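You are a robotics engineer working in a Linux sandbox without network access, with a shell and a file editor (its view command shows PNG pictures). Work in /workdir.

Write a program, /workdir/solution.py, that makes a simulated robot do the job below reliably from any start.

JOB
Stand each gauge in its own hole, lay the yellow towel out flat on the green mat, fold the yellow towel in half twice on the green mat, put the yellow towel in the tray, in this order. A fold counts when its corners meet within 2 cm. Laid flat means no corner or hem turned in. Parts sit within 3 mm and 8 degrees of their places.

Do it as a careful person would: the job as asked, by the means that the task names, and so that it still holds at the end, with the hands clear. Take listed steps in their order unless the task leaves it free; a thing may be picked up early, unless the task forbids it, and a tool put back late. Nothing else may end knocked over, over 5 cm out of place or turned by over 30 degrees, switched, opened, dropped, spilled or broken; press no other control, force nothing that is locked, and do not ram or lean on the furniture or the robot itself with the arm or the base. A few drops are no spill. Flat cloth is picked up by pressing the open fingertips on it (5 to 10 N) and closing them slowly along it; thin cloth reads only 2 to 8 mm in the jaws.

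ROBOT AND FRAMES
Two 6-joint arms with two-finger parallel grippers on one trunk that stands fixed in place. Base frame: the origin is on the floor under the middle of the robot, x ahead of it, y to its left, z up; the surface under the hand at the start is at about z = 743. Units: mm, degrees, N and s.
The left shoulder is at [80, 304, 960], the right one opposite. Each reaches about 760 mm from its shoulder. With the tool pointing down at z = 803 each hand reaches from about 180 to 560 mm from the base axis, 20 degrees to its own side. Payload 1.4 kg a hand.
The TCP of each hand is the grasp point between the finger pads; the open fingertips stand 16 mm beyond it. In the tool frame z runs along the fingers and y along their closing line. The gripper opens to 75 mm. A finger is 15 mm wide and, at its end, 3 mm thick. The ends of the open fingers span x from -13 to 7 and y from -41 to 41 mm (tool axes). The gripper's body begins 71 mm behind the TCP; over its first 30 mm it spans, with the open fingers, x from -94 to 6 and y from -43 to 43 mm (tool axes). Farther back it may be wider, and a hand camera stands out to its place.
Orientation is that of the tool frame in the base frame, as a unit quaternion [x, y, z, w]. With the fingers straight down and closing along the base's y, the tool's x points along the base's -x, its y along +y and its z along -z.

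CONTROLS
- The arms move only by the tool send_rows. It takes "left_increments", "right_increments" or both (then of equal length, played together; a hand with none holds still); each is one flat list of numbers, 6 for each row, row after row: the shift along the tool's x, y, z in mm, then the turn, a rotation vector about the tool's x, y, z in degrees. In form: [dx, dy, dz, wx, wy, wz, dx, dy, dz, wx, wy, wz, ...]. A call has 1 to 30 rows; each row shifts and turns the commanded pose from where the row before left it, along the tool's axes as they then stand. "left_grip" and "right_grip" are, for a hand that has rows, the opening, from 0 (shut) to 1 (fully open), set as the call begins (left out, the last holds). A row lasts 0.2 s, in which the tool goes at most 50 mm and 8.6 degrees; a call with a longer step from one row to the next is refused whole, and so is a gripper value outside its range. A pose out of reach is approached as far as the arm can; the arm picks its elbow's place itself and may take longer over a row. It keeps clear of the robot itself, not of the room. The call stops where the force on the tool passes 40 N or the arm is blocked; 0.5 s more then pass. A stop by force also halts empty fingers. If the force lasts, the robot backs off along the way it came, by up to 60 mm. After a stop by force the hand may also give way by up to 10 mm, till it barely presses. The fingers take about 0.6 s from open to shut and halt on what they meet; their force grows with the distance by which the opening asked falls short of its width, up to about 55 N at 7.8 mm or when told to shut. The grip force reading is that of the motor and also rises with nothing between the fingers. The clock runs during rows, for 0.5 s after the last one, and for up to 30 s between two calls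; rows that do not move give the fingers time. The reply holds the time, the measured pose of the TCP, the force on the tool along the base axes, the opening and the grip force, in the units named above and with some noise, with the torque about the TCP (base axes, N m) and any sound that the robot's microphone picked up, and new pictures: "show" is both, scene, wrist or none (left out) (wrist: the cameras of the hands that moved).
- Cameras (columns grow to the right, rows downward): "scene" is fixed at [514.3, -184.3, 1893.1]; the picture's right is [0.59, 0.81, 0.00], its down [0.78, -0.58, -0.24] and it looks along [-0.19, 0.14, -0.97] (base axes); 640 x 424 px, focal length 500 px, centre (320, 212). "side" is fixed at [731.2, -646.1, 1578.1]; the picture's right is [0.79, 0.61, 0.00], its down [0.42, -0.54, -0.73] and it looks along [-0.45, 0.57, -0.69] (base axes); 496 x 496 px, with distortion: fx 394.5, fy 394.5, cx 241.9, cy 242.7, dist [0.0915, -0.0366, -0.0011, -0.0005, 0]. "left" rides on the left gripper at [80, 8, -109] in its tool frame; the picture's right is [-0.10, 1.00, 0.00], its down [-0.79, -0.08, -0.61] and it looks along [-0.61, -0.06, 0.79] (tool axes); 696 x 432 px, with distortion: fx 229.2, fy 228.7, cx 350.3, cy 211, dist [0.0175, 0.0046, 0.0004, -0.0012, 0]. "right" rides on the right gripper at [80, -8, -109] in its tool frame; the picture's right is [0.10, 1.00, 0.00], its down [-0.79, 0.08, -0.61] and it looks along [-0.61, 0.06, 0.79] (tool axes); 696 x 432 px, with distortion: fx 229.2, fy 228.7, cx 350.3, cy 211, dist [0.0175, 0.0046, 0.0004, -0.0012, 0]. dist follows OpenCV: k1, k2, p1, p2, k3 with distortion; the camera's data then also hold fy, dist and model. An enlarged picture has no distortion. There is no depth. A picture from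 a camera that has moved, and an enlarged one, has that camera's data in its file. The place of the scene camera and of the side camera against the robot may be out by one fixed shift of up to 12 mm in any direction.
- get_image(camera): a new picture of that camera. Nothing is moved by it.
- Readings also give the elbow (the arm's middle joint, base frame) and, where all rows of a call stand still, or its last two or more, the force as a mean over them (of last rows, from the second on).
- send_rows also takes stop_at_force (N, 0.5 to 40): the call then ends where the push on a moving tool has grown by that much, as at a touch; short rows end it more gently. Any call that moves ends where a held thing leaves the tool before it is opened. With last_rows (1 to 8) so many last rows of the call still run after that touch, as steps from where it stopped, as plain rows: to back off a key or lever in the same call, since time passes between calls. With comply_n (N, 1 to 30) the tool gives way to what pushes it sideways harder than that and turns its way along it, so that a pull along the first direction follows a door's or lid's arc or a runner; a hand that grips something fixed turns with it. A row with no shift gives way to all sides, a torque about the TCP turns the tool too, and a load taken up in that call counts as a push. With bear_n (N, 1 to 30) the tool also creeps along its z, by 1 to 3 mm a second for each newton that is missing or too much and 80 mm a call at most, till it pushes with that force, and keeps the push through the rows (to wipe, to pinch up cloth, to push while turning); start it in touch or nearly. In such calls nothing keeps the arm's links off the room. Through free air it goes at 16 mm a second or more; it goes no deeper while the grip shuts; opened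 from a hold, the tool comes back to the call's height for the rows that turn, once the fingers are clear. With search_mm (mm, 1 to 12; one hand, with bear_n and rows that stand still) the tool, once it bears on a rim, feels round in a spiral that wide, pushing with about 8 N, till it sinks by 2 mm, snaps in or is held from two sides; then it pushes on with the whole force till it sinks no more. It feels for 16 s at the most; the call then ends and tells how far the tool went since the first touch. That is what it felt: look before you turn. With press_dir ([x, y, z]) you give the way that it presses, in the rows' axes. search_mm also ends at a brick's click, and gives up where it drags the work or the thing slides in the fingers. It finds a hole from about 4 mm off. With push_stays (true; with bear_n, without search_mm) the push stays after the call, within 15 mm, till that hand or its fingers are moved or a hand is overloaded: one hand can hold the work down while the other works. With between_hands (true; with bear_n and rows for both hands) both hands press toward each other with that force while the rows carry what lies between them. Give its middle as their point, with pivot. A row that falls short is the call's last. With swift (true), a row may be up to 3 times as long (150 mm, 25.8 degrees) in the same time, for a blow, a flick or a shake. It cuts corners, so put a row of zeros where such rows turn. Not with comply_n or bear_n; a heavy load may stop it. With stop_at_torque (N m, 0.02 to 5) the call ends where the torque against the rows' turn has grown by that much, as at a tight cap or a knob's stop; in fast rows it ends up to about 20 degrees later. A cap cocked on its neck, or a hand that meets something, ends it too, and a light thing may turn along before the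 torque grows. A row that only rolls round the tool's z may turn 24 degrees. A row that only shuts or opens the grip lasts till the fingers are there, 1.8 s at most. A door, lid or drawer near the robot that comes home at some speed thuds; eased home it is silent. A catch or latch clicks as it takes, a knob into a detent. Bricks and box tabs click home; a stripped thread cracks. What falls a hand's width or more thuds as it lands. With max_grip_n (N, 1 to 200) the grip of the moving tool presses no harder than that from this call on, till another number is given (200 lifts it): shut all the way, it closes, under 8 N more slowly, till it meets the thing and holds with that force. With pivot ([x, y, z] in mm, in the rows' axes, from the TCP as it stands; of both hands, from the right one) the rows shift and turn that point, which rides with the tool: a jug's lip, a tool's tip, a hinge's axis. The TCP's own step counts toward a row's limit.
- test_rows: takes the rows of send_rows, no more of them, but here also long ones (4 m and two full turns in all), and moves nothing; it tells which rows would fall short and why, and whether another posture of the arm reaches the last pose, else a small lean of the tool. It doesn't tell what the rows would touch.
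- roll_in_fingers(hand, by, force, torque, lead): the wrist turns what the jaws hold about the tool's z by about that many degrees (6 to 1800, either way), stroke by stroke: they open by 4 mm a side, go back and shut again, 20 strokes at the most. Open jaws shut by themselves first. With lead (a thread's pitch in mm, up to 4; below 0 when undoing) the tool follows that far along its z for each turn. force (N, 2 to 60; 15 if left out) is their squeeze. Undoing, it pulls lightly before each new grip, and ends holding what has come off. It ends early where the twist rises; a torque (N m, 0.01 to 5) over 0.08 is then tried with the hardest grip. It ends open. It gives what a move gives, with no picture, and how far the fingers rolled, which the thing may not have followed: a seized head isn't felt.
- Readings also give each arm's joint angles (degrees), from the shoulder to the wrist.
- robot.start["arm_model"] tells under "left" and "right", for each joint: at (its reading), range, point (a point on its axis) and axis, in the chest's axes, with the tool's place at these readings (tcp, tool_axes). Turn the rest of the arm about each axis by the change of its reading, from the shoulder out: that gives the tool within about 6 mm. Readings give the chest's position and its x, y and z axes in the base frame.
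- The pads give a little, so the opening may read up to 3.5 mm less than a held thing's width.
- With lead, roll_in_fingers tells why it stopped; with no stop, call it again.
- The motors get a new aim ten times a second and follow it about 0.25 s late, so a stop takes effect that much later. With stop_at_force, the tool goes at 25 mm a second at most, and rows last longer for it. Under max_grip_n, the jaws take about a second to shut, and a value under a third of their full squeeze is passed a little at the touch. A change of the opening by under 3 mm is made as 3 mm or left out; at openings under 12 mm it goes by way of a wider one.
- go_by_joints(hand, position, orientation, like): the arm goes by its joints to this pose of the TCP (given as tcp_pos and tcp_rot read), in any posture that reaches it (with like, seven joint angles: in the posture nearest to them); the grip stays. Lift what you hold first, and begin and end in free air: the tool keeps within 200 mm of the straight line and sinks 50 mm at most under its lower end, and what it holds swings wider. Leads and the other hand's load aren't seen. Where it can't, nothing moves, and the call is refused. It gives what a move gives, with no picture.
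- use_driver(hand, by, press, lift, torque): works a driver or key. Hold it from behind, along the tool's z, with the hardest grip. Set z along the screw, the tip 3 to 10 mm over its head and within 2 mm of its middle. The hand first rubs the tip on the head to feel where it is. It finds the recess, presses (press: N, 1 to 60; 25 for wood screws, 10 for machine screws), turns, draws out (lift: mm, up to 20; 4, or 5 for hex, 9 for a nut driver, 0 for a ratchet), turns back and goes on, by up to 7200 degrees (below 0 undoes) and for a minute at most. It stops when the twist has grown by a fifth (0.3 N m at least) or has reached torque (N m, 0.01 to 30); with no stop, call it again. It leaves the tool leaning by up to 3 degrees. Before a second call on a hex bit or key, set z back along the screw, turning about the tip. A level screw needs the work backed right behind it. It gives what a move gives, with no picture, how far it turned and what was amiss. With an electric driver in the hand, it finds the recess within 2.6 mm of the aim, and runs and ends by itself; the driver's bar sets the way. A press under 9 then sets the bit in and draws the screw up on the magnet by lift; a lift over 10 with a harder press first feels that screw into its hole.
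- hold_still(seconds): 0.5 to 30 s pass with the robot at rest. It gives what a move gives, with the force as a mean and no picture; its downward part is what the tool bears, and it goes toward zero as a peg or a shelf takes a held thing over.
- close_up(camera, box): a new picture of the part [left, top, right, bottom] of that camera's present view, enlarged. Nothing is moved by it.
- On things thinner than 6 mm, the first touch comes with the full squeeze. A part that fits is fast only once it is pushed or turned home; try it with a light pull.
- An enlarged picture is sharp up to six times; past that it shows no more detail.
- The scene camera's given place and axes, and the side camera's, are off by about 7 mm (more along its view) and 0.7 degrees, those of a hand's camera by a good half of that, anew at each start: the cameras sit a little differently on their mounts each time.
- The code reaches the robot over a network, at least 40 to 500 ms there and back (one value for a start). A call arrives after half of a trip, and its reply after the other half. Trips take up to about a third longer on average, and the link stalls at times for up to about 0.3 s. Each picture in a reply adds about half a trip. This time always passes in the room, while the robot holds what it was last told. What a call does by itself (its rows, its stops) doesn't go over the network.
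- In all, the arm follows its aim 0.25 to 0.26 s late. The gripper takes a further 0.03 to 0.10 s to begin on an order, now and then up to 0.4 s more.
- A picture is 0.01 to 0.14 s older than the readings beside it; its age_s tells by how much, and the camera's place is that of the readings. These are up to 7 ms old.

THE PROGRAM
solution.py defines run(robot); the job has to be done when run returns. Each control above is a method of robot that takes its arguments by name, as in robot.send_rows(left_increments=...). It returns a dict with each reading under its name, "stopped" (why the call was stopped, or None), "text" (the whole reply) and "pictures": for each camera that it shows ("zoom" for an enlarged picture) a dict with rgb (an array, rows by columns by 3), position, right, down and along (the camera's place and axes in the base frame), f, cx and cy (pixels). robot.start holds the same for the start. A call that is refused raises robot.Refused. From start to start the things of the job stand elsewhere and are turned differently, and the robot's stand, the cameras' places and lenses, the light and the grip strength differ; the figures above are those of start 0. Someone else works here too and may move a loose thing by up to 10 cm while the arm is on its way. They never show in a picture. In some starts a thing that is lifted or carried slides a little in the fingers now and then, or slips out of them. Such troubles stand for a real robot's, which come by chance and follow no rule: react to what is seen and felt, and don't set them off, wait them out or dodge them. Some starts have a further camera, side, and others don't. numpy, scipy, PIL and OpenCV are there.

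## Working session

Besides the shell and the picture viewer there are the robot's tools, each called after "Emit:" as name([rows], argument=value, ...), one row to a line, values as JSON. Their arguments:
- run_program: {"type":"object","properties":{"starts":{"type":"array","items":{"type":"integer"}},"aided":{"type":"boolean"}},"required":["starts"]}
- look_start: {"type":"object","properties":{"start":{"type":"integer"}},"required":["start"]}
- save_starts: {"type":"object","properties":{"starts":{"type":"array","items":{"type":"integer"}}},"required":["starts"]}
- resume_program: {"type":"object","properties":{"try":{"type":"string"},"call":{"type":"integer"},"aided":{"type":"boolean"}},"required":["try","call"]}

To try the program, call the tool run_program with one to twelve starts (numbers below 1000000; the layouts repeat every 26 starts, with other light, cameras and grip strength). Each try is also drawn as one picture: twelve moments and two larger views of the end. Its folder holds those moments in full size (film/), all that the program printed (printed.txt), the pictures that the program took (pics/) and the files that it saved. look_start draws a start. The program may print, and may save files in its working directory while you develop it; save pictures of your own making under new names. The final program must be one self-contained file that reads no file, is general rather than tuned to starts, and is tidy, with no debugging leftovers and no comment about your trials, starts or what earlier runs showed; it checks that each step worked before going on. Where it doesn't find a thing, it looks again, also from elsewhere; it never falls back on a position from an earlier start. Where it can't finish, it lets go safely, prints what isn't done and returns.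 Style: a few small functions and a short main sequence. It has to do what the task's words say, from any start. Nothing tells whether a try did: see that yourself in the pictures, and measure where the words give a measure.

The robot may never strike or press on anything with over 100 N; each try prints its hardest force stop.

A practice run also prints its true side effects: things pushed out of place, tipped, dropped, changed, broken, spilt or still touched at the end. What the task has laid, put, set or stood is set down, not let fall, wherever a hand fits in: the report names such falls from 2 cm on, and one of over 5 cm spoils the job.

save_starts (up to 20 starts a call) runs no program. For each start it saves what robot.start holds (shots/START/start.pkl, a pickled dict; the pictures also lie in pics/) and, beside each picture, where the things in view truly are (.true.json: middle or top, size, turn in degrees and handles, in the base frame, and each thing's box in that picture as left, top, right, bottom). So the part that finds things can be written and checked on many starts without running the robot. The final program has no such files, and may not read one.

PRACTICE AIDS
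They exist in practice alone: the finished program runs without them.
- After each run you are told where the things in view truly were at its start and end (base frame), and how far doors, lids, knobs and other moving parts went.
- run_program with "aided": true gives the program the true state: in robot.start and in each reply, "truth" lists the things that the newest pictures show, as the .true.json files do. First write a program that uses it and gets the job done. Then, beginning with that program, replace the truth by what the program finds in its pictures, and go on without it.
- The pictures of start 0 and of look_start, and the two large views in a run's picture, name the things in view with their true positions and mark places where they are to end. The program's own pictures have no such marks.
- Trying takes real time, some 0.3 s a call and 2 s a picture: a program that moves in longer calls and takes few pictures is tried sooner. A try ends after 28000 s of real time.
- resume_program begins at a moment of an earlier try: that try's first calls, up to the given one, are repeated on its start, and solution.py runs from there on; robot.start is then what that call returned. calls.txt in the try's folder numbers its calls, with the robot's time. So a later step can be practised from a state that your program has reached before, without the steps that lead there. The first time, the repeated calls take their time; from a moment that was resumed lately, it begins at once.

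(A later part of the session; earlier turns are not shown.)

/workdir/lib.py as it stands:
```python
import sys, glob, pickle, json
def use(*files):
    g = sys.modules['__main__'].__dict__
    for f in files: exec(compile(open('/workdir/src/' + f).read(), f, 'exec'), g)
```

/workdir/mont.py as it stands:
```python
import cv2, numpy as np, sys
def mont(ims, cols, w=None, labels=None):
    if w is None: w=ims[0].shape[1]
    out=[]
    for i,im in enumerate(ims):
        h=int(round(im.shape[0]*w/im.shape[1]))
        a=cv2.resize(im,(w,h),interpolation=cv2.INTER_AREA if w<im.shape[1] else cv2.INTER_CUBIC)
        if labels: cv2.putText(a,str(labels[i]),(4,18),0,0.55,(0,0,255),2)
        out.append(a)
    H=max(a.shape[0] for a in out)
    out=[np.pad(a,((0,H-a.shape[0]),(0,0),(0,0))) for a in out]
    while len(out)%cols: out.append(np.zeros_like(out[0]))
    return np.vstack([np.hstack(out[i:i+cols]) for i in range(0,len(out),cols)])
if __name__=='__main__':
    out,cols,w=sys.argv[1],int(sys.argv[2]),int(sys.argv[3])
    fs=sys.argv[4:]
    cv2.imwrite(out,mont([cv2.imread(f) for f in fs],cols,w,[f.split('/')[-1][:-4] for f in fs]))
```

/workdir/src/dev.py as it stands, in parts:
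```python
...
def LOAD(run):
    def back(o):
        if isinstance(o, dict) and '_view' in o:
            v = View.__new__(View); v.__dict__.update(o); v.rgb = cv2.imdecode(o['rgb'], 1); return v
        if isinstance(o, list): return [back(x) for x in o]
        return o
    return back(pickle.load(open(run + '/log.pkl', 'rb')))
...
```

```bash
cd /workdir && cat src/g_see.py src/c_plan.py src/dev.py src/y0.py src/y4.py src/z8.py src/z9.py; cat show.py lays.py
```

```text
# ---------------------------------------------------------------- seeing the towel and the tray

LONG, SHORT, CLOTH_Z = 396.0, 276.0, MAT_Z + 1
TRAY_HALF, TRAY_FLOOR, TRAY_RIM = np.array([133.5, 103.5]), 744.0, 770.0


def normal(v):
    return np.stack([-v[..., 1], v[..., 0]], -1)


def cross(a, b):
    return (normal(a) * b).sum(-1)


def angle_between(a, b):
    return np.degrees(np.arctan2(cross(a, b), (a * b).sum(-1)))


def level(points, z):
    return np.concatenate([points, np.full(np.shape(points)[:-1] + (1,), z)], -1)


def fit_line(points):
    """A point of the line that best fits the points, its direction from the first to the last, and their scatter."""
    middle = points.mean(0)
    along = np.linalg.svd(points - middle, full_matrices=False)[2][0]
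    return middle, along * np.sign(along @ (points[-1] - points[0]) + 1e-9), cross(along, points - middle).std()


def crossing(a, b):
    return a[0] + a[1] * cross(b[0] - a[0], b[1]) / (cross(a[1], b[1]) + 1e-9)


def towel_mask(rgb):
    colours = Colours(rgb)
    warm = cv2.morphologyEx(np.uint8(colours.warmth > 0.1), cv2.MORPH_CLOSE, np.ones((7, 7), np.uint8))
    parts = blobs(warm & (colours.warmth > 0.02) & ~colours.red, 30)
    best = max(parts, key=lambda part: colours.yellow[part].sum(), default=None)
    return best if best is not None and colours.yellow[best].mean() > 0.3 else None


class Corner:
    """A corner of the towel's outline, and how much it looks like one of the towel's own that lies flat."""

    def __init__(self, towel, index):
        self.index, rim = index, np.roll(towel.rim, -index, axis=0)
        lines = fit_line(rim[4:32]), fit_line(rim[-4:-32:-1])
        sides = [line[1] for line in lines]
        blunt = dist(crossing(*lines), rim[np.arange(-6, 7)]).min()
        self.at, self.inward = crossing(*lines) if blunt < 3 else rim[0], unit(sum(sides))
        near = [self.at + a * sides[0] + b * sides[1] for a in range(5, 50, 3) for b in range(5, 55 - a, 3)]
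        shade, slope = towel.shading(np.array(near))
        flaws = abs(angle_between(*sides) - 90), blunt, max(line[2] for line in lines), shade.std(), slope.max()
        self.worth = 4 - np.minimum(np.multiply(flaws, (0.1, 0.5, 1.5, 10, 25)), 3).sum()


class Towel:
    """The towel's outline on the mat, anticlockwise in steps of a millimetre, with its shading and its corners."""

    def __init__(self, camera, view, mask):
        self.camera, self.view, rim = camera, view, view.on_level(outline(mask), CLOTH_Z)[:, :2]
        rim = ndimage.gaussian_filter1d(rim, 1.5, axis=0, mode="wrap")
        area = cross(rim, np.roll(rim, -1, axis=0)).sum() / 2
        rim = rim[::int(np.sign(area))]
        length = np.r_[0, np.cumsum(dist(rim[1:], rim[:-1]))]
        self.rim = np.c_[[np.interp(np.arange(length[-1]), length, part) for part in rim.T]].T
        self.open = abs(area) / (LONG * SHORT)
        self.middle = view.on_level(np.argwhere(mask).mean(0)[::-1], CLOTH_Z)[0, :2]
        scale = view.f / dist(view.eye, level(self.middle, CLOTH_Z))
        self.shade = np.log(cv2.GaussianBlur(view.rgb[..., 0].astype(np.float32), (0, 0), 1.3 * scale) + 10)
        self.slope = np.hypot(*np.gradient(self.shade)) * scale
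        bend = self.bend(14)
        peaks = np.flatnonzero((bend > 40) & (bend == ndimage.maximum_filter1d(bend, 31, mode="wrap")))
        self.corners = [Corner(self, index) for index in peaks]

    def bend(self, reach):
        return angle_between(self.rim - np.roll(self.rim, reach, axis=0), np.roll(self.rim, -reach, axis=0) - self.rim)

    def shading(self, points):
        pixels = self.view.pixels(level(points, CLOTH_Z))
        return sample(self.shade, pixels), sample(self.slope, pixels)

    def edge(self, a, b):
        """The length of the outline from one corner on to another, and its sharpest bend between them."""
        length = (b.index - a.index) % len(self.rim)
        return length, np.abs(np.roll(self.bend(10), -a.index)[18:max(length - 18, 19)]).max()

    def reach(self, p, way):
        """How far it is that way from a point within the outline to the outline."""
        ahead, aside = (self.rim - p) @ way, cross(way, self.rim - p)
        met = ahead[(ahead > 0) & (np.abs(aside) < 8)]
        return np.median(met) if len(met) else 0.0

    def width(self, p, way):
        return self.reach(p, way) + self.reach(p, -way)

    def has_moved(self, rig):
        """Whether cloth now shows outside the outline. The arms may hide some of it."""
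        view = rig.look(self.camera, level(self.rim, CLOTH_Z), 30)
        before = np.zeros(view.rgb.shape[:2], np.uint8)
        cv2.fillPoly(before, [np.int32(view.pixels(level(self.rim, CLOTH_Z)))], 1)
        scale = view.f / dist(view.eye, level(self.middle, CLOTH_Z))
        outside = ndimage.distance_transform_edt(before == 0) > 5 * scale
        return (Colours(view.rgb).yellow & outside).sum() > 300 * scale ** 2


class Sheet:
    """The rectangle of a given size that best fits the towel's outline, and how far the outline falls short of it."""

    def __init__(self, towel, size):
        def outside(x):
            return (np.abs(apply(inv(flat(*x)), level(towel.rim[::3], 0))[:, :2]) - half).max(1)

        half, signs = np.divide(size, 2), np.array([(-1, -1), (1, -1), (1, 1), (-1, 1)])
        middle, sides, angle = cv2.minAreaRect(towel.rim.astype(np.float32))
        angle = (angle + 90 * ((sides[0] > sides[1]) != (size[0] > size[1])) + 90) % 180 - 90
        x = robust_fit(lambda x: outside(x) * np.where(outside(x) > 0, 2, 1), np.r_[middle, angle], (10, 4))
        self.middle, self.yaw, self.off, self.axes = x[:2], x[2], outside(x), rot(z=x[2])[:2, :2].T
        self.corners, self.outward = self.middle + signs * half @ self.axes, unit(signs @ self.axes)
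        ends = (towel.rim @ self.outward.T).argmax(0)
        self.tips = towel.rim[ends]
        self.short = ((self.corners - self.tips) * self.outward).sum(1)
        rims = [np.roll(towel.rim, -end, axis=0) for end in ends]
        self.blunt = np.array([dist(crossing(fit_line(rim[22:70]), fit_line(rim[-22:-70:-1])), rim).min() for rim in rims])


def see_towel(rig):
    """Parks the arms and looks at the towel."""
    rig.swing({arm: parked(arm) for arm in rig.arms})
    table = rectangle((MAT_HALF + 100, MAT_HALF + 260), MAT_Z) + np.r_[rig.mat[0], rig.mat[1] - 100, 0]
    for camera in list(rig.fixed) * 2:
        view = rig.look(camera, table)
        mask = towel_mask(view.rgb)
        if mask is not None:
            view = rig.look(camera, view.on_level(outline(mask), CLOTH_Z))
            mask = towel_mask(view.rgb)
        if mask is not None:
            towel = Towel(camera, view, mask)
            KEEP('towel', view); TRUE_TOWEL(towel)  #D
            return towel
    raise Failed("the towel was not found")


def find_tray(rig, view):
    """The likeliest pose of the tray, after the share of its rim that shows there as a thin bright line."""
    around, half, step = rig.mat[:2] + (-60, -400), 340, 2
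    plan = view.from_above(np.log(Colours(view.rgb, 0.5).light + 10), around, half, TRAY_RIM, step)
    soft = cv2.GaussianBlur(plan, (0, 0), 1)
    ridge = np.clip((soft - cv2.morphologyEx(soft, cv2.MORPH_OPEN, np.ones((7, 7)))) / 0.1, 0, 1)
    options = []
    for yaw in range(-40, 41, 2):
        rim = np.zeros((181, 181), np.float32)
        cv2.polylines(rim, [np.int32(apply(flat(0, 0, yaw), rectangle(TRAY_HALF, 0))[:, :2] / step + 90.5)], True, 1)
        _, share, _, at = cv2.minMaxLoc(cv2.filter2D(ridge, -1, rim / rim.sum(), borderType=cv2.BORDER_CONSTANT))
        options.append((share, flat(*(around - half + np.multiply(at, step)), yaw)))
    return max(options, key=first)


def see_tray(rig):
    """Looks for the tray with one camera after another. If the arm hides it, its last pose is kept."""
    for camera in list(rig.fixed) + ["right"]:
        view = rig.look(camera)
        share, tray = find_tray(rig, view)
        KEEP('tray', view); OUT('tray', camera, share, tray[:2, 3], heading(tray[:, 0]), TRUE_TRAY(tray))  #D
        if share > 0.35:
            rig.tray = tray
            break
    if rig.tray is None:
        raise Failed("the tray was not found")
    return rig.tray


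def first(option):
    return option[0]


# ---------------------------------------------------------------- the block and the gauges

HOLES = {40: (-48, 25), 36: (2, 25), 32: (50, 25), 28: (-58, -24), 24: (-17, -24), 20: (22, -24), 16: (59, -24)}
BLOCK_HALF, BLOCK_TOP, HOLE_DEPTH = np.array([80.0, 53.0]), 770.0, 18.0
GAUGE_HEIGHT, STEEL_HEIGHT, HANDLE_RADIUS, GRIP_HEIGHT = 62.0, 23.0, 7.5, 52.0


import pickle, time
np.set_printoptions(precision=1, suppress=True, linewidth=200)
LOG = []
NOW = {}
def DEBUG(*a):
    print('[%s]' % NOW.get('t'), *[round(float(x), 2) if isinstance(x, (float, np.floating)) else x for x in a], flush=True)
class Spy:
    def __init__(s, robot):
        s.r = robot; s.start = robot.start; s.Refused = robot.Refused; s.n = 0; s.t0 = time.time()
        NOW['truth'] = {t['name']: t for t in robot.start.get('truth') or []}
    def __getattr__(s, name):
        def f(**k):
            r = getattr(s.r, name)(**k); s.n += 1
            if 'time' in r: NOW['reply'] = r
            NOW['t'] = '%d %.0fs' % (s.n, NOW.get('reply', {}).get('time', 0))
            NOW['truth'].update({t['name']: t for t in r.get('truth') or []})
            if r.get('stopped'): DEBUG('STOPPED', r['stopped'])
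            for key in r:
                if 'sound' in key or 'heard' in key: DEBUG('NOTE', key, r[key])
            return r
        return f
def KEEP(tag, *things):
    LOG.append((tag, NOW.get('t'), things, dict(NOW.get('truth', {}))))
def DUMP():
    def plain(o):
        if isinstance(o, View):
            d = dict(o.__dict__); d['rgb'] = cv2.imencode('.jpg', o.rgb, [cv2.IMWRITE_JPEG_QUALITY, 97, cv2.IMWRITE_JPEG_SAMPLING_FACTOR, cv2.IMWRITE_JPEG_SAMPLING_FACTOR_444])[1]; d['_view'] = 1; return d
        if isinstance(o, (tuple, list)): return [plain(x) for x in o]
        return o
    pickle.dump(plain(LOG), open('log.pkl', 'wb')); pickle.dump(MOVES, open('moves.pkl', 'wb'))
def LOAD(run):
    def back(o):
        if isinstance(o, dict) and '_view' in o:
            v = View.__new__(View); v.__dict__.update(o); v.rgb = cv2.imdecode(o['rgb'], 1); return v
        if isinstance(o, list): return [back(x) for x in o]
        return o
    return back(pickle.load(open(run + '/log.pkl', 'rb')))
def run(robot):
    spy = Spy(robot)
    try: main(spy)
    except Exception as e:
        import traceback; print('CRASH', repr(e)[:150], [(f.name, f.lineno) for f in traceback.extract_tb(e.__traceback__)][-3:])
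    finally:
        DUMP(); print('real', round(time.time() - spy.t0), 'cpu', round(time.process_time()))
def START():
    import os, re
    return int(re.search(r'start(\d+)', os.getcwd()).group(1))
def RIG(robot):
    """a calibrated rig, from the saved state when resuming"""
    import os
    f = '/workdir/state/%d.pkl' % START()
    if robot.start['time'] > 0.5 and os.path.exists(f):
        rig = pickle.load(open(f, 'rb'))
        R = Rig.__new__(Rig); R.robot = robot
        def view(d): v = View.__new__(View); v.__dict__.update(d); return v
        def arm(d): a = Arm.__new__(Arm); a.__dict__.update(d); a.read(robot.start); a.command = None; a.load = 0.0; a.sag = a.sag * 0; return a
        R.__dict__.update(rig['rest']); R.plain = {k: view(d) for k, d in rig['plain'].items()}
        R.left, R.right = R.arms = [arm(d) for d in rig['arms']]
        return R
    if robot.start['time'] > 0.5:
        now = robot.start; robot.start = pickle.load(open('/workdir/shots/%d/start.pkl' % START(), 'rb'))
        R = Rig(robot); [a.read(now) for a in R.arms]
    else: R = Rig(robot)
    calibrate(R); SAVE(R)
    return R
def SAVE(R):
    rest = {k: v for k, v in R.__dict__.items() if k not in ('robot', 'left', 'right', 'arms', 'plain')}
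    pickle.dump(dict(rest=rest, plain={k: v.__dict__ for k, v in R.plain.items()}, arms=[a.__dict__ for a in R.arms]), open('/workdir/state/%d.pkl' % START(), 'wb'))
MOVES = []
def DEBUG_MOVE(arm, path, rest, pressing):
    if rest and not pressing: MOVES.append((arm.name, np.array(path), arm.q, arm.usual.copy(), (arm.forward(arm.q) - arm.forward(path[-1]))[:3, 3], arm.command, arm.run.copy()))


NAMES = dict(zip('sixteen twenty twenty-four twenty-eight thirty-two thirty-six forty'.split(), range(16, 41, 4)))
def tg(size): return ([t for n, t in NOW['truth'].items() if 'gauge' in n and NAMES[n.split()[0]] == size] + [None])[0]
def truth_block():
    b = NOW['truth']['oak block']
    return flat(*b['centre'][:2], b['yaw'], 770)
def OUT(*a):
    print('[%s]' % NOW.get('t'), *[round(float(x), 2) if isinstance(x, (float, np.floating)) else x for x in a], file=open('out.txt', 'a'))
def tfoot(s):
    t = tg(s); return np.r_[t['centre'][:2], t['centre'][2] - 31]
def TRUE_BLOCK(B):
    if 'oak block' not in NOW['truth']: return ''
    T = truth_block(); return 'err %s %.1f' % (B[:3, 3] - T[:3, 3], wrap(heading(B[:, 0]) - heading(T[:, 0])))
def TRUE_GAUGE(size, G):
    if not tg(size): return ''
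    return 'err %s tilt %s' % (apply(G, 31 * UP) - tg(size)['centre'], tg(size)['tilt'])
def TRUE_BOTH(size, B, G, arm):
    ax = rot(z=90 - heading(arm.pose[:, 1])); s = 'foot %s lean %s' % (ax @ (G[:3, 3] - apply(B, np.r_[HOLES[size], 0])), np.degrees(ax @ G[:3, 2])[:2])
    if not tg(size): return s
    tr = np.array(tg(size)['centre']) - apply(truth_block(), np.r_[HOLES[size], 0]) - G[:3, 2] * 31
    return s + ' true %s tilt %s' % (ax @ tr, tg(size)['tilt'])
def TRUE_DEPTH(size):
    return 801 - tg(size)['centre'][2] if tg(size) else ''
BACK = 3; ROUNDS = 7


def TC():
    t = NOW['truth'].get('yellow towel'); return None if t is None else np.array(t['own_corners'])
def TRUE_TOWEL(towel):
    C = TC()
    if C is None: return OUT('TOWEL', towel.open)
    OUT('TOWEL', towel.open, NOW['truth']['yellow towel']['lies_open'], C.astype(int).tolist(), [int(dist(C[i], C[(i + 1) % 4])) for i in range(4)])
def TRUE_CORNER(T):
    C = TC()
    if C is None: return ''
    d = dist(C[:, :2], apply(T, TIP)[:2]); return 'c%d:%.0f' % (d.argmin(), d.min())
def TRUTH(rig, tag):
    if TC() is not None: rig.look('scene'); OUT(' ' + tag, TC().astype(int).tolist())
def SHEET(sheet):
    C = TC(); more = ''
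    if C is not None:
        near = [C[dist(C[:, :2], c).argmin()] for c in sheet.corners]
        more = 'true in %s z %s' % (np.array([int((c - n[:2]) @ o) for c, n, o in zip(sheet.corners, near, sheet.outward)]), np.array([int(n[2] - 744) for n in near]))
    OUT(' sheet', sheet.middle.astype(int), int(sheet.yaw), 'short', sheet.short.astype(int), 'blunt', sheet.blunt.astype(int), 'off', int(sheet.off.min()), int(sheet.off.max()), more)
def MEET():
    C = TC()
    if C is None: return ''
    return {'%d%d' % (i, j): (int(dist(C[i], C[j])), (C[i] - C[j]).astype(int).tolist()) for i in range(4) for j in range(i) if dist(C[i], C[j]) < 100}
def tipview(rig, arm, tag='tip', r=45):
    KEEP(tag, '%.1f' % arm.width, rig.look(arm.name, apply(arm.pose, np.array([[0, -r, 16], [0, r, 16], [0, 0, -25]]))))
def side_look(rig, p, hang):
    KEEP('hang', rig.look('side' if 'side' in rig.fixed else 'scene', np.array([np.r_[p + d, z] for d in ((-150, -150), (150, 150)) for z in (743, 743 + hang)])))
def TRUE_TRAY(T):
    t = NOW['truth'].get('tray')
    return '' if t is None else 'err %s' % (T[:2, 3] - np.array(t.get('top', t.get('centre')))[:2])

TOWEL_ROUNDS = 14
def main(robot):
    rig = RIG(robot); rig.block = truth_block(); rig.tray = None
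    see_tray(rig)
    lay_fold_and_stow(rig, ['gauges'])

def drape(hang, back):
    """A path of the fingertips, as (ahead, up, lean), that lifts the cloth and trails it down over the mat."""
    start = back - hang - 45
    return [(0, 15, 0), (0, hang + 25, 0), (start, hang + 25, 0), (start + 20, hang - 3, 0), (start + 60, hang - 20, 0),
            (back - hang / 2 + 15, hang / 2, LEAN / 2), (back, 10, LEAN)]

def fold(rig, towel, spots, way, opening, half, end):
    path = drape(half - opening / 2, end)
    poses = {}
    for arm, p in spots.items():
        worth, poses[arm] = max((reach_pose(rig, arm, p, heading(way) + turn, then=[(way, *s) for s in path[2::2]]) for turn in (90, -90)), key=first)
        OUT('plan', arm.name, worth, heading(-poses[arm][:, 0]))
    hover(rig, towel, poses, opening)
    pinch(rig, poses)
    TRUTH(rig, 'pinched'); OUT('tips', [tip(a) for a in poses])
    KEEP('mid', rig.look('scene', level(towel.rim, CLOTH_Z), 10))
    for a in poses: KEEP('mid', rig.look(a.name))
    if len(poses) == 2:
        poses = {arm: shifted(T, (0, TAUT * arm.side, 0)) for arm, T in poses.items()}
    rig.move({arm: [carried(T, way, *step) for step in path[:3]] for arm, T in poses.items()}, 80, rest=4)
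    TRUTH(rig, 'hanging'); KEEP('mid', rig.look('side' if 'side' in rig.fixed else 'scene', np.array([np.r_[towel.middle + d, z] for d in ((-200, -200), (200, 200)) for z in (743, 950)])))
    rig.move({arm: [carried(T, way, *step) for step in path[3:]] for arm, T in poses.items()}, 70)
    TRUTH(rig, 'laid'); OUT('widths', [a.width for a in poses])
    rig.grip(dict.fromkeys(poses, 24), 2)
    rig.move({arm: [carried(T, way, end + opening / 2 + ahead, 10 + up, LEAN / 2) for ahead, up in ((20, 0), (25, 60))]
              for arm, T in poses.items()}, 60, rest=0)

def fold_twice(rig, towel):
    sheet = Sheet(towel, (SHORT, LONG))
    spots = {arm: sheet.middle + arm.side * (LONG / 2 - INBOARD) * sheet.axes[1] for arm in rig.arms}
    fold(rig, towel, spots, -sheet.axes[0], OPENING, SHORT / 2, 340 * -1 + sheet.middle[0])
    towel = see_towel(rig)
    sheet = Sheet(towel, (SHORT / 2, LONG)); SHEET(sheet); OUT('FOLD1', MEET())
    fold(rig, towel, {rig.right: sheet.middle}, -sheet.axes[1], DEEP, LONG / 2, 100)
    towel = see_towel(rig)
    SHEET(Sheet(towel, (SHORT / 2, LONG / 2))); OUT('FOLD2', MEET())

LOW, LEAN, TAUT, INBOARD, DEEP, ASIDE = 12, 25, 2, 18, 60, 10
def main(robot):
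    rig = RIG(robot); rig.things = [BEAM]
    tray = see_tray(rig); rig.things.append((tray, TRAY_HALF, 2, TRAY_RIM))
    towel = see_towel(rig)
    fold_twice(rig, towel)
from lib import *
use('a_core.py','dev.py')
from mont import mont
out,cols,w,tags,sl=sys.argv[1],int(sys.argv[2]),int(sys.argv[3]),sys.argv[4].split(','),sys.argv[5]
ims=[];lab=[]
for run in sys.argv[6:]:
    L=[(tag,t,th) for tag,t,th,T in LOAD('runs/'+run) if tag in tags]
    for tag,t,th in eval('L['+sl+']'):
        ims.append([v for v in th if isinstance(v,View)][0].rgb[:,:,::-1]);lab.append('%s %s %s %s'%(run[9:],tag,t,th[0] if isinstance(th[0],(int,str)) else ''))
cv2.imwrite(out,mont(ims,cols,w,lab))
import sys,re,glob
for r in sorted(glob.glob('runs/%s_*'%sys.argv[1]),key=lambda s:int(s.split('start')[1])):
    try: L=open(r+'/out.txt').read().splitlines()
    except: continue
    o=[]
    for l in L:
        w=l.split()[2:]
        if not w: continue
        if w[0]=='TOWEL': o.append('| %s'%w[1])
        elif w[0]=='PAIR':
            m=re.search(r"\['(c\d:\d+)', '(c\d:\d+)'\] (-?1)",l); o.append('%.0f %s+%s'%(float(w[1]),m[1][1:],m[2][1:]) if m else 'nopair')
        elif w[0]=='ONE': o.append('ONE'+w[1][2:-2])
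        elif w[0]=='pinch': (o.append('w%.0f'%float(w[2])) if not 1.2<float(w[2])<3.6 else None)
        elif w[0]=='LAY': o.append('L%.0f%s'%(float(w[1]),'-' if w[3]=='-1' else ''))
        elif w[0]=='slide': o.append('s')
        elif w[0]=='TROUBLE': o.append('!'+'_'.join(w[-3:] if 'stopped' not in l else w[6:9]))
        elif w[0]=='DONE': o.append('<%s>'%''.join(w[1:]))
        elif w[0]=='FOLDED':
            d=eval(l[l.index('{'):]); o.append('F[%s xy%d]'%('/'.join(str(v[0]) for v in d.values()) if len(d)<3 else '%d%s'%(max(v[0] for v in d.values()),'' if len(d)==6 else '!'), max([(v[1][0]**2+v[1][1]**2)**.5 for v in d.values()]+[0])))
    print(r.split('start')[1],' '.join(o))
```

```bash
cd /workdir && python3 lays.py 054; for k in 3 7; do echo == $k; grep -n -A22 "DONE fold 1" runs/054_start$k/out.txt | head -26 | cut -c1-220; done; echo == proto; cut -c1-220 runs/050_start6/out.txt | tail -14
```

```text
0 | 0.27 9 3:16+2:9 w8 L197 | 0.97 8 1:16+2:11 !hand):_the_held | 0.37 2 0:43+2:21 L384 | 0.38 2 1:16+2:13 L332- | 0.99 s | 0.93 s s | 1.01 <FLAT> | 0.51 F[23/6 xy23] <fold1> w12 | 0.28 F[60 xy60] <fold2> | 0.27 F[85! xy84] ONEc3:174 | 0.35 -1 0:25+3:106 L195 | 0.68 4 2:15+3:129 w13 L322- | 0.64 -0 2:24+1:11 L315 | 0.92 6 2:14+1:9 L329 | 0.97 s s s | 0.82 s s s s
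1 | 0.26 -1 3:16+1:41 w10 L391 | 0.71 9 2:16+0:16 L457- | 0.61 4 2:22+3:17 w0 !missed_the_towel | 0.6 2 2:16+1:16 L336 | 0.48 ONEc2:22 w43 !missed_the_towel | 0.48 ONEc2:5 | 0.33 1 2:23+1:16 w0 !missed_the_towel | 0.33 1 2:23+1:32 w1 L455 | 0.29 ONEc3:16 w9 | 0.3 2 0:55+2:16 w0 !missed_the_towel | 0.3 4 0:15+3:55 L249- | 0.49 1 0:11+2:18 L463- | 0.55 3 0:8+1:17 L233 | 1.0 6 0:11+3:5 w23 !hand):_the_held
2 | 0.31 6 3:15+2:2 L195 | 0.92 6 3:4+0:14 L316- | 0.92 6 2:12+1:21 L362 | 0.94 6 3:17+0:17 L338- | 0.98 s | 0.94 s s s | 1.01 <FLAT> | 0.52 F[4/14 xy12] <fold1> | 0.27 F[95! xy95] ONEc0:147 w4 | 0.33 2 3:92+1:137 L202- | 0.55 7 0:12+1:11 L236 | 1.01 3 0:12+3:11 L352- | 0.76 7 1:6+2:14 L359 | 1.0 <FLAT> | 0.5 F[26/17 xy17] <fold1>
3 | 0.28 1 3:16+1:17 L423- | 0.49 5 3:21+0:15 w12 L319 | 0.37 1 3:14+1:18 w12 w14 L404- | 0.53 5 2:15+1:27 w13 L337 | 0.95 5 2:14+1:18 L347 | 0.98 s | 0.96 s s s s | 1.01 <FLAT> | 0.51 F[2/3 xy3] <fold1> | 0.25 F[98 xy98] ONEc0:162 w10 | 0.32 0 3:15+2:166 w8 w10 L272- | 0.56 3 0:13+1:23 L195 | 0.94 3 0:13+3:25 w20 !hand):_the_held | 0.94 4 0:10+3:9 L342- | 0.82 12 1:13+2:15 L362
4 | 0.31 8 3:16+2:22 L237 | 0.89 13 0:17+1:14 L239- | 0.95 6 1:14+2:14 L336- | 0.73 11 0:18+3:15 L359 | 0.99 s s | 0.8 s s s | 1.0 8 0:17+3:14 L363 | 0.99 s s | 0.85 s s | 1.01 <FLAT> | 0.51 F[13/3 xy5] <fold1> w12 | 0.27 F[41 xy40] <fold2> w13 | 0.3 F[68 xy68] <tray>
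5 | 0.27 1 3:17+1:67 w9 L373- | 0.59 14 2:14+1:14 L358 | 0.99 <FLAT> | 0.51 F[2/4 xy4] <fold1> | 0.25 F[87! xy87] <fold2> | 0.25 ONEc1:143 | 0.33 6 1:105+1:156 L227- | 0.45 1 3:15+0:15 L350 | 0.89 14 2:17+1:11 L360- | 0.99 <FLAT> | 0.5 F[14/15 xy10] <fold1> w7 | 0.27 F[99! xy99] ONEc3:17 | 0.49 1 3:38+1:41 w12 L434- | 0.54 5 3:37+0:14 w10 L360
7 | 0.3 2 3:7+1:15 L440 | 0.46 5 3:5+0:17 L335- | 0.98 s | 0.95 s | 0.99 <FLAT> | 0.51 F[4/4 xy4] <fold1> w10 | 0.28 F[53 xy53] <fold2> | 0.26 F[49 xy49] <tray>
8 | 0.27 7 3:16+2:18 w13 L221 | 0.95 8 3:15+0:14 L352- | 0.89 13 2:17+1:14 L361 | 1.0 <FLAT> | 0.51 F[7/4 xy7] <fold1> w12 | 0.25 F[80 xy80] ONEc0:148 | 0.31 5 3:75+2:156 L251- | 0.58 9 0:14+1:11 L238 | 1.0 6 2:15+1:12 w20 !hand):_the_held | 1.0 3 2:14+1:14 w27 !hand):_the_held | 1.0 2 2:14+1:14 w0 !missed_the_towel | 0.99 7 0:14+3:12 L334- | 0.89 3 0:16+3:9 w1 L364- | 0.99 s | 0.95 s
9 | 0.23 3 3:18+1:14 L458 | 0.55 7 3:7+2:17 L230- | 0.92 7 0:11+1:14 L241 | 0.95 6 2:17+1:13 w21 !hand):_the_held | 0.96 5 2:16+1:13 w15 L330- | 0.91 5 3:8+0:14 L359 | 0.98 s s | 0.89 s s | 1.0 <FLAT> | 0.51 F[9/23 xy21] <fold1> | 0.27 F[99! xy97] <fold2> | 0.29 ONEc0:3 | 0.47 2 1:58+2:36 L355- | 0.3 0 1:40+2:27 w6 w7 L325- | 0.29 1 1:41+3:20 w4 L380
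10 | 0.32 9 3:17+2:10 L195 | 0.76 9 0:17+1:16 L210- | 0.94 1 3:31+0:17 L331- | 0.78 3 2:15+3:18 L212- | 0.84 8 1:15+0:5 L250 | 0.94 ONEc2:15 | 0.33 3 0:56+2:3 w14 w13 !hand):_the_held | 0.39 1 0:43+2:7 w14 L375- | 0.6 2 0:10+3:15 w9 L349 | 0.85 3 1:30+2:16 L288- | 1.1 2 1:44+3:33 w12 L399- | 0.6 3 0:14+3:31 w7 L369 | 0.94 8 1:13+2:14 L306- | 0.87 2 1:13+2:17 L287-
11 | 0.22 ONEc2:73 | 0.29 5 1:68+2:30 w12 L338- | 0.84 13 0:15+3:11 L356 | 0.99 s | 0.91 s | 1.0 <FLAT> | 0.51 F[7/9 xy9] <fold1> w13 | 0.26 F[88 xy88] ONEc2:135 | 0.37 2 1:56+0:143 L243- | 0.59 7 2:13+3:8 L236 | 1.0 6 0:15+3:10 w17 L334- | 0.86 5 3:14+2:11 L212- | 0.89 6 3:24+2:12 L235- | 0.88 ONEc0:6 | 0.36 2 0:25+2:14 L411-
12 | 0.25 2 3:17+1:14 w14 L450 | 0.47 6 3:11+0:16 L337- | 0.97 s | 0.93 s s | 0.99 <FLAT> | 0.51 F[28/5 xy16] <fold1> | 0.26 F[94 xy94] ONEc0:123 | 0.3 4 3:4+2:14 L230 | 0.98 7 3:11+0:18 w0 !missed_the_towel | 0.97 5 3:8+0:16 L322- | 0.9 4 2:13+1:7 L332 | 0.88 ONEc0:14 | 0.45 2 2:64+0:16 L376- | 0.55 4 2:10+1:12 L351 | 0.97 8 2:11+1:16 L360
== 3
57:[208 461s] DONE fold 1
58-[208 461s] FOLD right 5.5 3.34
59-[216 482s]  pinch right 2.2 [ 0.2 -0.8] [ 0.7 -0.3  1.4] tilt 4
60-[217 482s]  pinched [[459, -223, 746], [465, -196, 747], [456, 139, 747], [441, 155, 756]]
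61-[217 482s]  tips [array([398.5, -37.1, 744.4])]
62-[221 490s]  hanging [[361, 1, 744], [414, 47, 783], [454, 77, 783], [353, 104, 744]]
63-[221 490s]  tips [array([391.9,  72.8, 960.1])] [2.2]
64-[223 497s]  laid [[363, -2, 745], [403, 33, 744], [450, 45, 744], [359, 35, 744]]
65-[228 506s] TOWEL 0.25 0.26 [[363, -2, 745], [403, 33, 744], [450, 45, 744], [360, 35, 744]] [53, 48, 90, 37]
66-[228 506s]  sheet [392 -51] 6 short [30  2  7  4] blunt [6 3 0 5] off -25 15 true in [138 173   7  38] z [1 1 0 0]
67-[228 506s] FOLDED (138.0, 198.0) [-28.8  12.7 -32.7   0.5] {'10': (53, [40, 35, -1]), '20': (98, [87, 47, -1]), '21': (48, [47, 12, 0]), '30': (37, [-3, 37, -1]), '31': (43, [-43, 2, 0]), '32': (90, [-90, -10, 0])}
68-[228 506s] ONE ['c0:162']
69-[236 528s]  pinch right 10.3 [ 0.1 -1.2] [-6.5  4.8  0.4] tilt 3
70-[244 548s] TOWEL 0.32 0.34 [[460, 17, 744], [446, -63, 762], [506, -100, 744], [374, 5, 746]] [83, 72, 168, 86]
71-[244 548s] PAIR 0.45 ['c3:15', 'c2:166'] -1 corners [('c2:20', -0.4), ('c3:34', -2.1), ('c2:177', -2.6), ('c3:27', -4.1), ('c0:31', -4.6), ('c0:6', -5.8)]
72-[252 568s]  pinch left 8.2 [-0.9  1.7] [ 3.  -4.6  0. ] tilt 3
73-[252 568s]  pinch right 10.5 [-1.1 -0.5] [-2.4  9.2  0. ] tilt 3
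74-[257 579s]  LAY 272.09 305.86 -1 -45.76
75-[260 590s]  laid [array([314. ,  82.8, 755.8]), array([ 317.8, -174.2,  761. ])] [2.7, 2.7]
76-[265 598s] TOWEL 0.56 0.56 [[581, -62, 746], [455, -208, 744], [454, -96, 745], [322, 74, 744]] [192, 112, 215, 292]
77-[265 598s] PAIR 3.12 ['c0:13', 'c1:23'] 1 corners [('c0:5', 1.8), ('c1:33', -2.9), ('c3:37', -5.2), ('c3:38', -5.5), ('c1:168', -5.6)]
78-[273 620s]  pinch left 1.9 [0.3 0.2] [-5.2 -4.1  2.2] tilt 50
79-[273 620s]  pinch right 3.3 [ 0.2 -2.1] [ 0.5  6.5 -0.3] tilt 3
== 7
36:[123 228s] DONE fold 1
37-[123 228s] FOLD right 5.5 2.29
38-[131 247s]  pinch right 9.9 [-1.4 -2.2] [-0.7  0.7  1.8] tilt 4
39-[132 247s]  pinched [[454, -171, 744], [453, -166, 746], [451, 184, 753], [447, 189, 753]]
40-[132 247s]  tips [array([399. ,   6.6, 744.8])]
41-[136 253s]  hanging [[401, 74, 761], [402, 70, 779], [442, 78, 779], [419, 88, 764]]
42-[136 253s]  tips [array([396.7,  71.7, 960.5])] [2.5]
43-[138 260s]  laid [[396, 50, 744], [403, 32, 744], [448, 49, 744], [424, 54, 752]]
44-[143 268s] TOWEL 0.28 0.29 [[396, 49, 744], [403, 32, 744], [449, 47, 744], [425, 52, 753]] [18, 48, 26, 30]
45-[143 268s]  sheet [396 -57] 8 short [ 3  0  3 -5] blunt [0 3 9 1] off -3 22 true in [194 166   4  55] z [0 0 0 0]
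46-[143 268s] FOLDED (138.0, 198.0) [ 3.3 12.4  4.3  5.5] {'10': (18, [7, -17, 0]), '20': (53, [53, -2, 0]), '21': (48, [46, 15, 0]), '30': (30, [29, 3, 9]), '31': (31, [22, 20, 9]), '32': (26, [-24, 5, 9])}
47-[143 268s] DONE fold 2
48-[144 268s] tray scene 0.7 [ 471.  -335.4] 0.0 err [ 1.  -0.4]
49-[152 286s]  pinch right 3.4 [0.  0.1] [0.1 8.6 0.7] tilt 3
50-[154 290s]  hanging [[420, 38, 792], [423, 39, 806], [445, 39, 810], [419, 53, 793]]
51-[154 290s]  tips [384.1  23.3 971.8] 3.2
52-[155 295s] TRAY 26.19 3.2
53-[156 295s] tray scene 0.48 [ 471.  -337.4] 0.0 err [ 1.  -2.4]
54-[157 295s]  over [[591, -374, 787], [592, -378, 801], [588, -397, 803], [606, -374, 787]]
55-[160 302s]  laid [[563, -362, 745], [549, -377, 745], [555, -411, 745], [569, -377, 756]]
56-[165 310s] TOWEL 0.26 0.27 [[563, -362, 745], [549, -377, 745], [555, -411, 745], [569, -377, 755]] [20, 34, 38, 19]
57-[166 310s] tray scene 0.74 [ 471.  -335.4] 0.0 err [ 1.  -0.4]
58-[166 310s] END [-111.5  -77.9] [102.7  70.4]
== proto
[24 192s] widths [2.5, 2.5]
[30 207s] TOWEL 0.51 0.53 [[453, -258, 744], [457, -257, 745], [439, 140, 751], [446, 130, 753]] [4, 397, 12, 388]
[30 207s]  sheet [387 -64] 0 short [0 2 4 3] blunt [ 2  1 10  8] off -4 8 true in [97  3  9 81] z [0 1 9 7]
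[30 207s] FOLD1 {'10': (4, [4, 1, 1]), '32': (12, [7, -10, 2])}
[30 207s] plan right 4.5 0.24
[38 228s]  pinch right 10.2 [-0.3 -0.7] [-0.1  0.   0.2] tilt 14
[39 228s]  pinched [[446, -238, 744], [448, -226, 745], [438, 122, 751], [446, 115, 753]]
[39 228s] tips [array([387. , -64.5, 743.2])]
[43 236s]  hanging [[438, 48, 746], [433, 40, 754], [442, 69, 754], [438, 60, 748]]
[46 243s]  laid [[443, 15, 746], [440, 7, 744], [444, 19, 757], [443, 18, 755]]
[46 243s] widths [3.8]
[51 252s] TOWEL 0.26 0.27 [[443, 15, 746], [440, 7, 744], [445, 17, 757], [443, 18, 754]] [8, 17, 3, 8]
[51 252s]  sheet [384 -80] 2 short [ 4 -1  1  0] blunt [3 2 3 7] off -2 4 true in [221 136   5 101] z [ 0  0 13  0]
[51 252s] FOLD2 {'10': (8, [-3, -8, -2]), '20': (11, [2, 2, 11]), '21': (17, [5, 10, 13]), '30': (8, [0, 3, 8]), '31': (15, [3, 11, 10]), '32': (3, [-2, 1, -3])}
```

```bash
cd /workdir && python3 - <<'E'
from lib import *
use('a_core.py','dev.py')
from mont import mont
ims=[];lab=[]
for run in ['054_start3','054_start7','054_start8','054_start11','050_start6']:
    L=LOAD('runs/'+run)
    idx=[i for i,l in enumerate(L) if l[0]=='mid']
    # second group of mids
    groups=[]
    for i in idx:
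        if groups and i==groups[-1][-1]+1: groups[-1].append(i)
        else: groups.append([i])
    g=groups[1]
    sel=[g[0]-1,g[0],g[1],g[-1]+1]
    for i in sel:
        tag,t,th,T=L[i]
        ims.append([v for v in th if isinstance(v,View)][0].rgb[:,:,::-1]);lab.append('%s %s %s'%(run,tag,t))
cv2.imwrite('v/a.png',mont(ims,4,380,lab))
E
```

```text
(no output)
```

View /workdir/v/a.png

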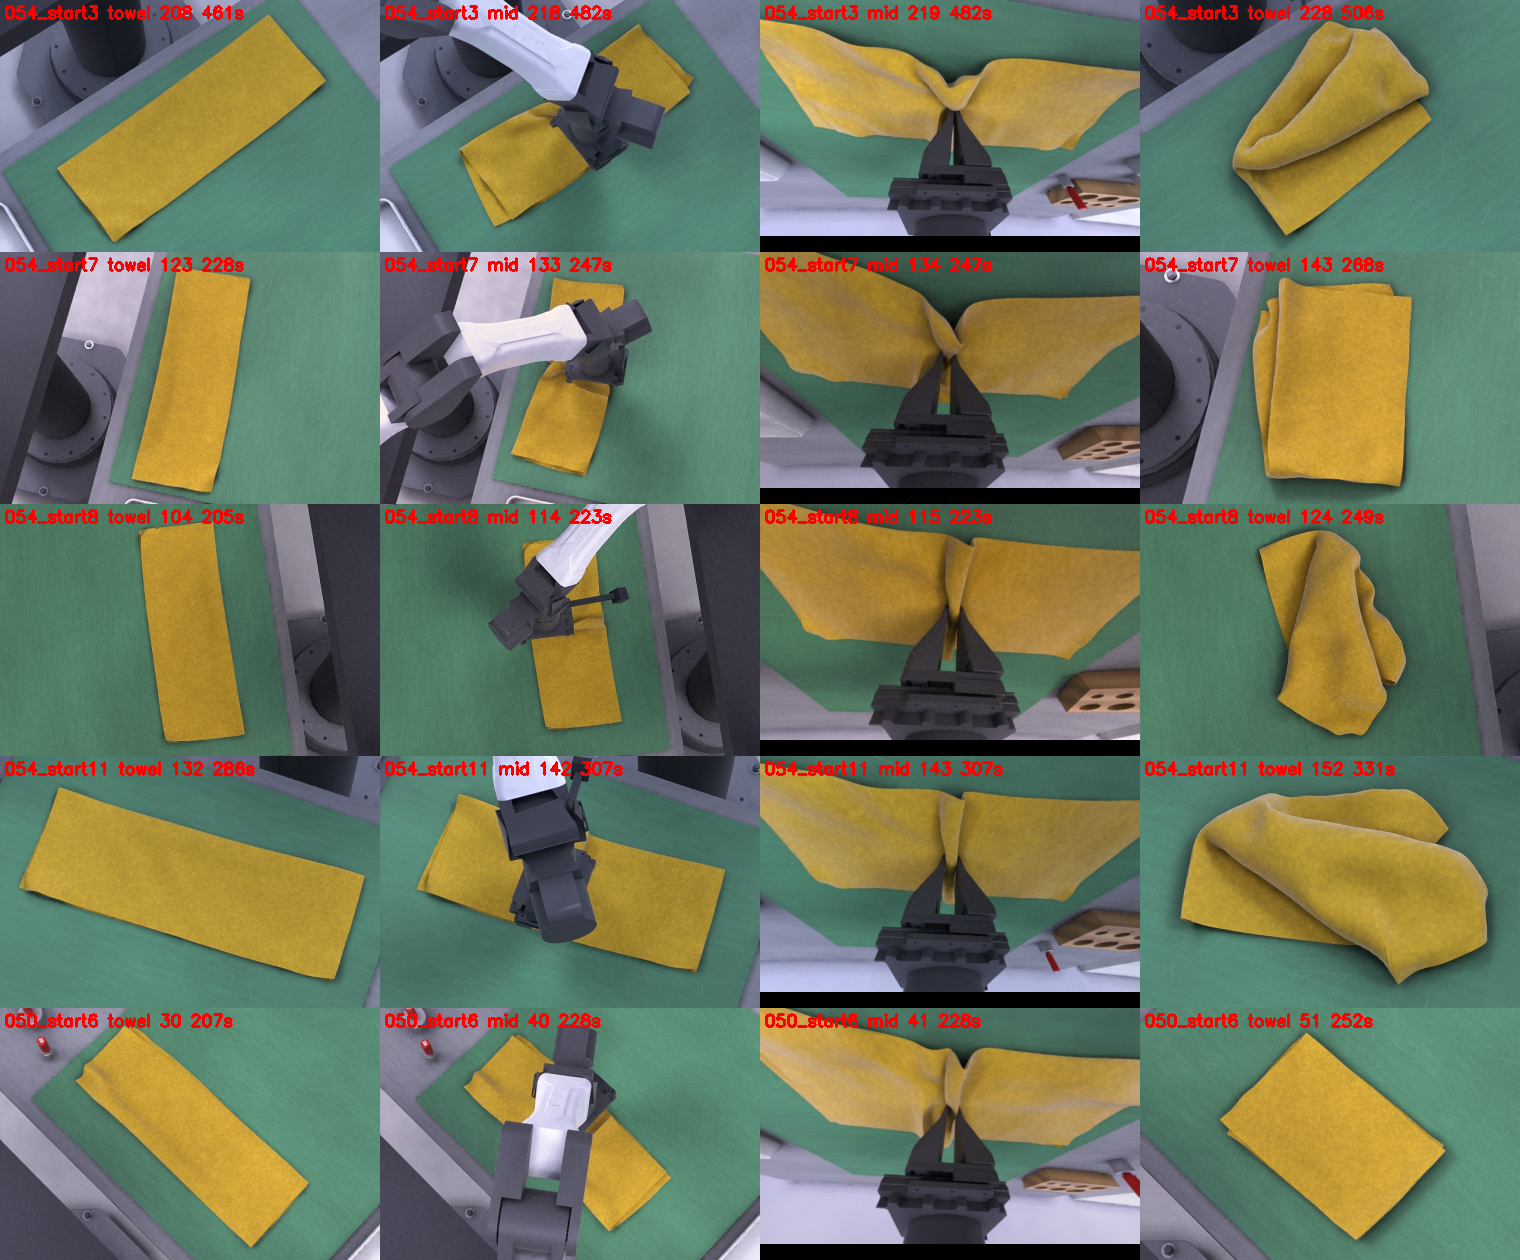

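```bash
cd /workdir && for k in 0 2 3 4 5 7 8 9 11 12; do echo -n "$k: "; grep -A7 "DONE fold 1" runs/054_start$k/out.txt | grep -E "pinch |tips.*\] \[" | sed -E 's/.*pinch right ([0-9.]+).*/w \1/; s/.*\] \[([0-9.]+)\]$/-> \1/' | tr '\n' ' '; echo; done; for k in 5 7 8; do grep -n "DONE fold 1" runs/054_start$k/out.txt | head -1; done; sed -n '100,108p' runs/054_start8/calls.txt | cut -c1-150;  sed -n '120,128p' runs/054_start7/calls.txt | cut -c1-150; cat res.sh; ls runs/054_start8
```

```text
0: w 11.9 -> 2.6 
2: w 2.3 -> 2.2 w 2.2 -> 2.2 
3: w 2.2 -> 2.2 
4: w 12.2 -> 4.2 
5: w 2.2 -> 2.2 w 6.6 -> 2.2 
7: w 9.9 -> 2.5 
8: w 12.4 -> 2.2 
9: w 2.2 -> 2.2 
11: w 13.3 -> 12.2 
12: w 2.2 -> 2.2 
29:[92 187s] DONE fold 1
36:[123 228s] DONE fold 1
36:[104 205s] DONE fold 1
100 196.2 s send_rows
101 202.8 s send_rows
102 204.8 s send_rows
103 204.8 s close_up
104 204.9 s close_up
105 210.4 s send_rows
106 212.4 s send_rows
107 212.4 s close_up
108 214.1 s send_rows
120 226.3 s send_rows
121 227.9 s send_rows
122 228.1 s close_up
123 228.3 s close_up
124 234.2 s send_rows
125 236.3 s send_rows
126 236.4 s close_up
127 238.2 s send_rows
128 239.4 s send_rows
#!/bin/bash
for r in runs/$1_*; do echo -n "${r#*_}: "; grep -E "worth|RESULT|TROUBLE|aside|slid|DRAWN" $r/out.txt | awk '/worth/{t=$7" "$8} /RESULT/{printf "%s(%s):%.0f/%.0f l%s  ", $4,t,$6,$8,$10} /TROUBLE/{printf "TROUBLE@%s ", $1} /aside/{printf "aside "} /slid/{printf "slid? "} /DRAWN/{printf "drawn "}'; echo; done
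calls.txt
film
film.png
log.pkl
moves.pkl
out.txt
pics
printed.txt
solution.py
```

```bash
cd /workdir && sed -n '/folding/,$p' src/h_hold_ctx8.txt | head -110; grep -l "FOLD2" runs/*/out.txt | while read f; do echo -n "$f "; grep "FOLD2" $f | tail -1 | grep -oE "\(([0-9]+), " | tr -d '(,\n'; echo; done
```

```text
# ---------------------------------------------------------------- folding, and the tray

def fold_path(start, end):
    """An arc of the fingertips, as (ahead, up, lean), from where the cloth leaves the inner finger to its end."""
    radius, turns = (end - start) / 2, np.radians(np.linspace(20, 180, 12))
    return [(start + radius * (1 - np.cos(t)), max(0.8 * radius * np.sin(t), LOW), LEAN * t / np.pi) for t in turns]


def plan_fold(rig, towel, spots, way, opening):
    """For the hem behind the given spots to be laid on the hem ahead: the worth, the hands' poses, and the aims."""
    options, aims = {}, {arm: towel.hem(p, way) for arm, p in spots.items()}
    for arm, p in spots.items():
        hem = towel.hem(p, -way)
        path = fold_path(opening / 2, dist(hem, aims[arm]) - 1.5 * opening + 2 * BEYOND_HEM)
        options[arm] = pinch_poses(rig, arm, hem, way, opening, [(way, *path[k]) for k in (5, 11)], 6)
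    plans = [(min(map(first, plan)) + sum(map(first, plan)) / 4, {arm: T for arm, (_, T, _) in zip(spots, plan)})
             for plan in product(*options.values())]
    clear = [plan for plan in plans if len(spots) == 1 or apart(plan[1]) > 20]
    return max(clear, key=first, default=(-np.inf, None)) + (aims, way, opening)


def fold(rig, towel, plans):
    """Carries a hem over in an arc, lets it go just above the other, and strokes it down. Gives the way it went."""
    worth, poses, aims, way, opening = max(plans, key=first)
    if poses is None:
        raise Failed("the hem is out of reach")
    OUT('FOLD', worth, way, [(arm.name, int(heading(-T[:, 0]))) for arm, T in poses.items()])
    poses, taken = pinch_hems(rig, towel, poses, way, opening)
    TRUTH(rig, 'pinched')
    if len(poses) == 2:
        poses = {arm: shifted(T, (0, TAUT * arm.side, 0)) for arm, T in poses.items()}
    ends = {arm: (aims[arm] - apply(T, TIP)[:2]) @ way - taken[arm] for arm, T in poses.items()}
    rig.move({arm: [carried(T, way, *step) for step in [(0, 15)] + fold_path(opening / 2, ends[arm] - 20)[:10]]
              for arm, T in poses.items()}, 100)
    seen = {arm: see_hem(rig, arm, aims[arm], way) for arm in poses}
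    ends = {arm: ends[arm] + seen[arm] + EXTRA[len(poses)] for arm in poses}
    rig.move({arm: [carried(T, way, ends[arm] - 10, LOW + 5, LEAN), carried(T, way, ends[arm], LOW, LEAN)] for arm, T in poses.items()}, 40)
    TRUTH(rig, 'carried'); OUT(' tips', [(tip(a), tip(a) - apply(carried(T, way, ends[a], LOW), TIP), round(float(taken[a]), 1), float(seen[a]), a.width) for a, T in poses.items()])
    for a in poses: tipview(rig, a, 'fold', r=90)
    rig.grip(dict.fromkeys(poses, 24), 2)
    rig.move({arm: [carried(T, way, ends[arm] + opening + ahead, LOW + up, LEAN / 2) for ahead, up in ((5, 0), (10, 60))]
              for arm, T in poses.items()}, 60, rest=0)
    return way


def fold_twice(rig, towel):
    sheet = Sheet(towel, (SHORT, LONG))
    spots = {arm: sheet.middle + arm.side * (LONG / 2 - INBOARD) * sheet.axes[1] for arm in rig.arms}
    fold(rig, towel, [plan_fold(rig, towel, spots, -sheet.axes[0], OPENING)])
    towel = see_towel(rig)
    sheet = Sheet(towel, (SHORT / 2, LONG)); SHEET(sheet); OUT('FOLD1', MEET())
    way = fold(rig, towel, [plan_fold(rig, towel, {arm: sheet.middle - ASIDE * sheet.axes[0]}, side * sheet.axes[1], DEEP) for arm in rig.arms for side in (1, -1)])
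    towel = see_towel(rig)
    SHEET(Sheet(towel, (SHORT / 2, LONG / 2))); OUT('FOLD2', MEET())
    return towel, way


def see_tray(rig):
    for camera in list(rig.fixed) + ["right"]:
        view = rig.look(camera); KEEP('tray', view)
        tray = find_tray(rig, view)
        if tray is not None:
            return tray
    raise Failed("the tray was not found")


def put_in_tray(rig, towel, way):
    """Takes the folded towel by its last fold, lets it hang and lays it lengthwise into the tray."""
    arm, sheet, hang = rig.right, Sheet(towel, (SHORT / 2, LONG / 2)), LONG / 2 - DEEP + 11
    inward = -sheet.axes[1] * np.sign(sheet.axes[1] @ way)
    options = pinch_poses(rig, arm, towel.hem(sheet.middle - ASIDE * sheet.axes[0], -inward), inward, DEEP, stiff=4)
    _, T, side = max(options, key=first)
    pinch_hems(rig, towel, {arm: T}, inward, DEEP)
    rig.move({arm: [shifted(T, level(ahead * inward, up)) for ahead, up in ((0, 15), (40, 90), (110, 160), (hang, hang + 70))]}, 120)
    TRUTH(rig, 'hanging')
    tipview(rig, arm, 'fold', r=90)
    tray = see_tray(rig)
    path = [(-116, hang + 70), (-116, hang + 2), (-96, hang - 14), (0, 72), (hang - 100, 18)]
    plans = []
    for turn, tilt, roll in product((0, 180), range(0, 40, 10), (0, 10, -10, 20, -20)):
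        poses = [tray @ flat(0, 0, turn) @ tip_pose((x, 0, TRAY_FLOOR + z), 180 + 90 * side, tilt, roll) for x, z in path]
        plans.append((min(arm.margin(*poses), 8) - tilt / 10 - abs(roll) / 5, poses, turn))
    worth, poses, turn = max(plans, key=first)
    OUT('TRAY', worth, turn, side, arm.width)
    rig.swing({arm: poses[0]}, degrees=4)
    rig.move({arm: poses[1:2]}, 60, rest=3)
    TRUTH(rig, 'over'); side_look(rig, tray[:2, 3], 200)
    rig.move({arm: poses[2:]}, 80)
    TRUTH(rig, 'laid'); side_look(rig, tray[:2, 3], 60)
    rig.grip({arm: 30}, 2)
    rig.move({arm: [carried(poses[-1], toward(heading(tray[:, 0]) + turn), ahead, up) for ahead, up in ((40, 4), (48, 70))]}, 60, rest=0)
    towel = see_towel(rig)
    SHEET(Sheet(towel, (LONG / 2, SHORT / 2))); OUT('END', MEET(), 'in tray', apply(inv(tray), level(towel.rim, 0)).min(0), apply(inv(tray), level(towel.rim, 0)).max(0))
runs/046_start6/out.txt 24 39 26 
runs/047_start6/out.txt 19 25 7 22 11 11 
runs/048_start10/out.txt 5 7 9 14 13 13 
runs/048_start3/out.txt 19 14 21 23 10 27 
runs/048_start4/out.txt 44 53 11 21 35 41 
runs/048_start6/out.txt 10 16 5 21 12 10 
runs/049_start6/out.txt 9 21 21 24 18 35 
runs/050_start6/out.txt 8 11 17 8 15 3 
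```

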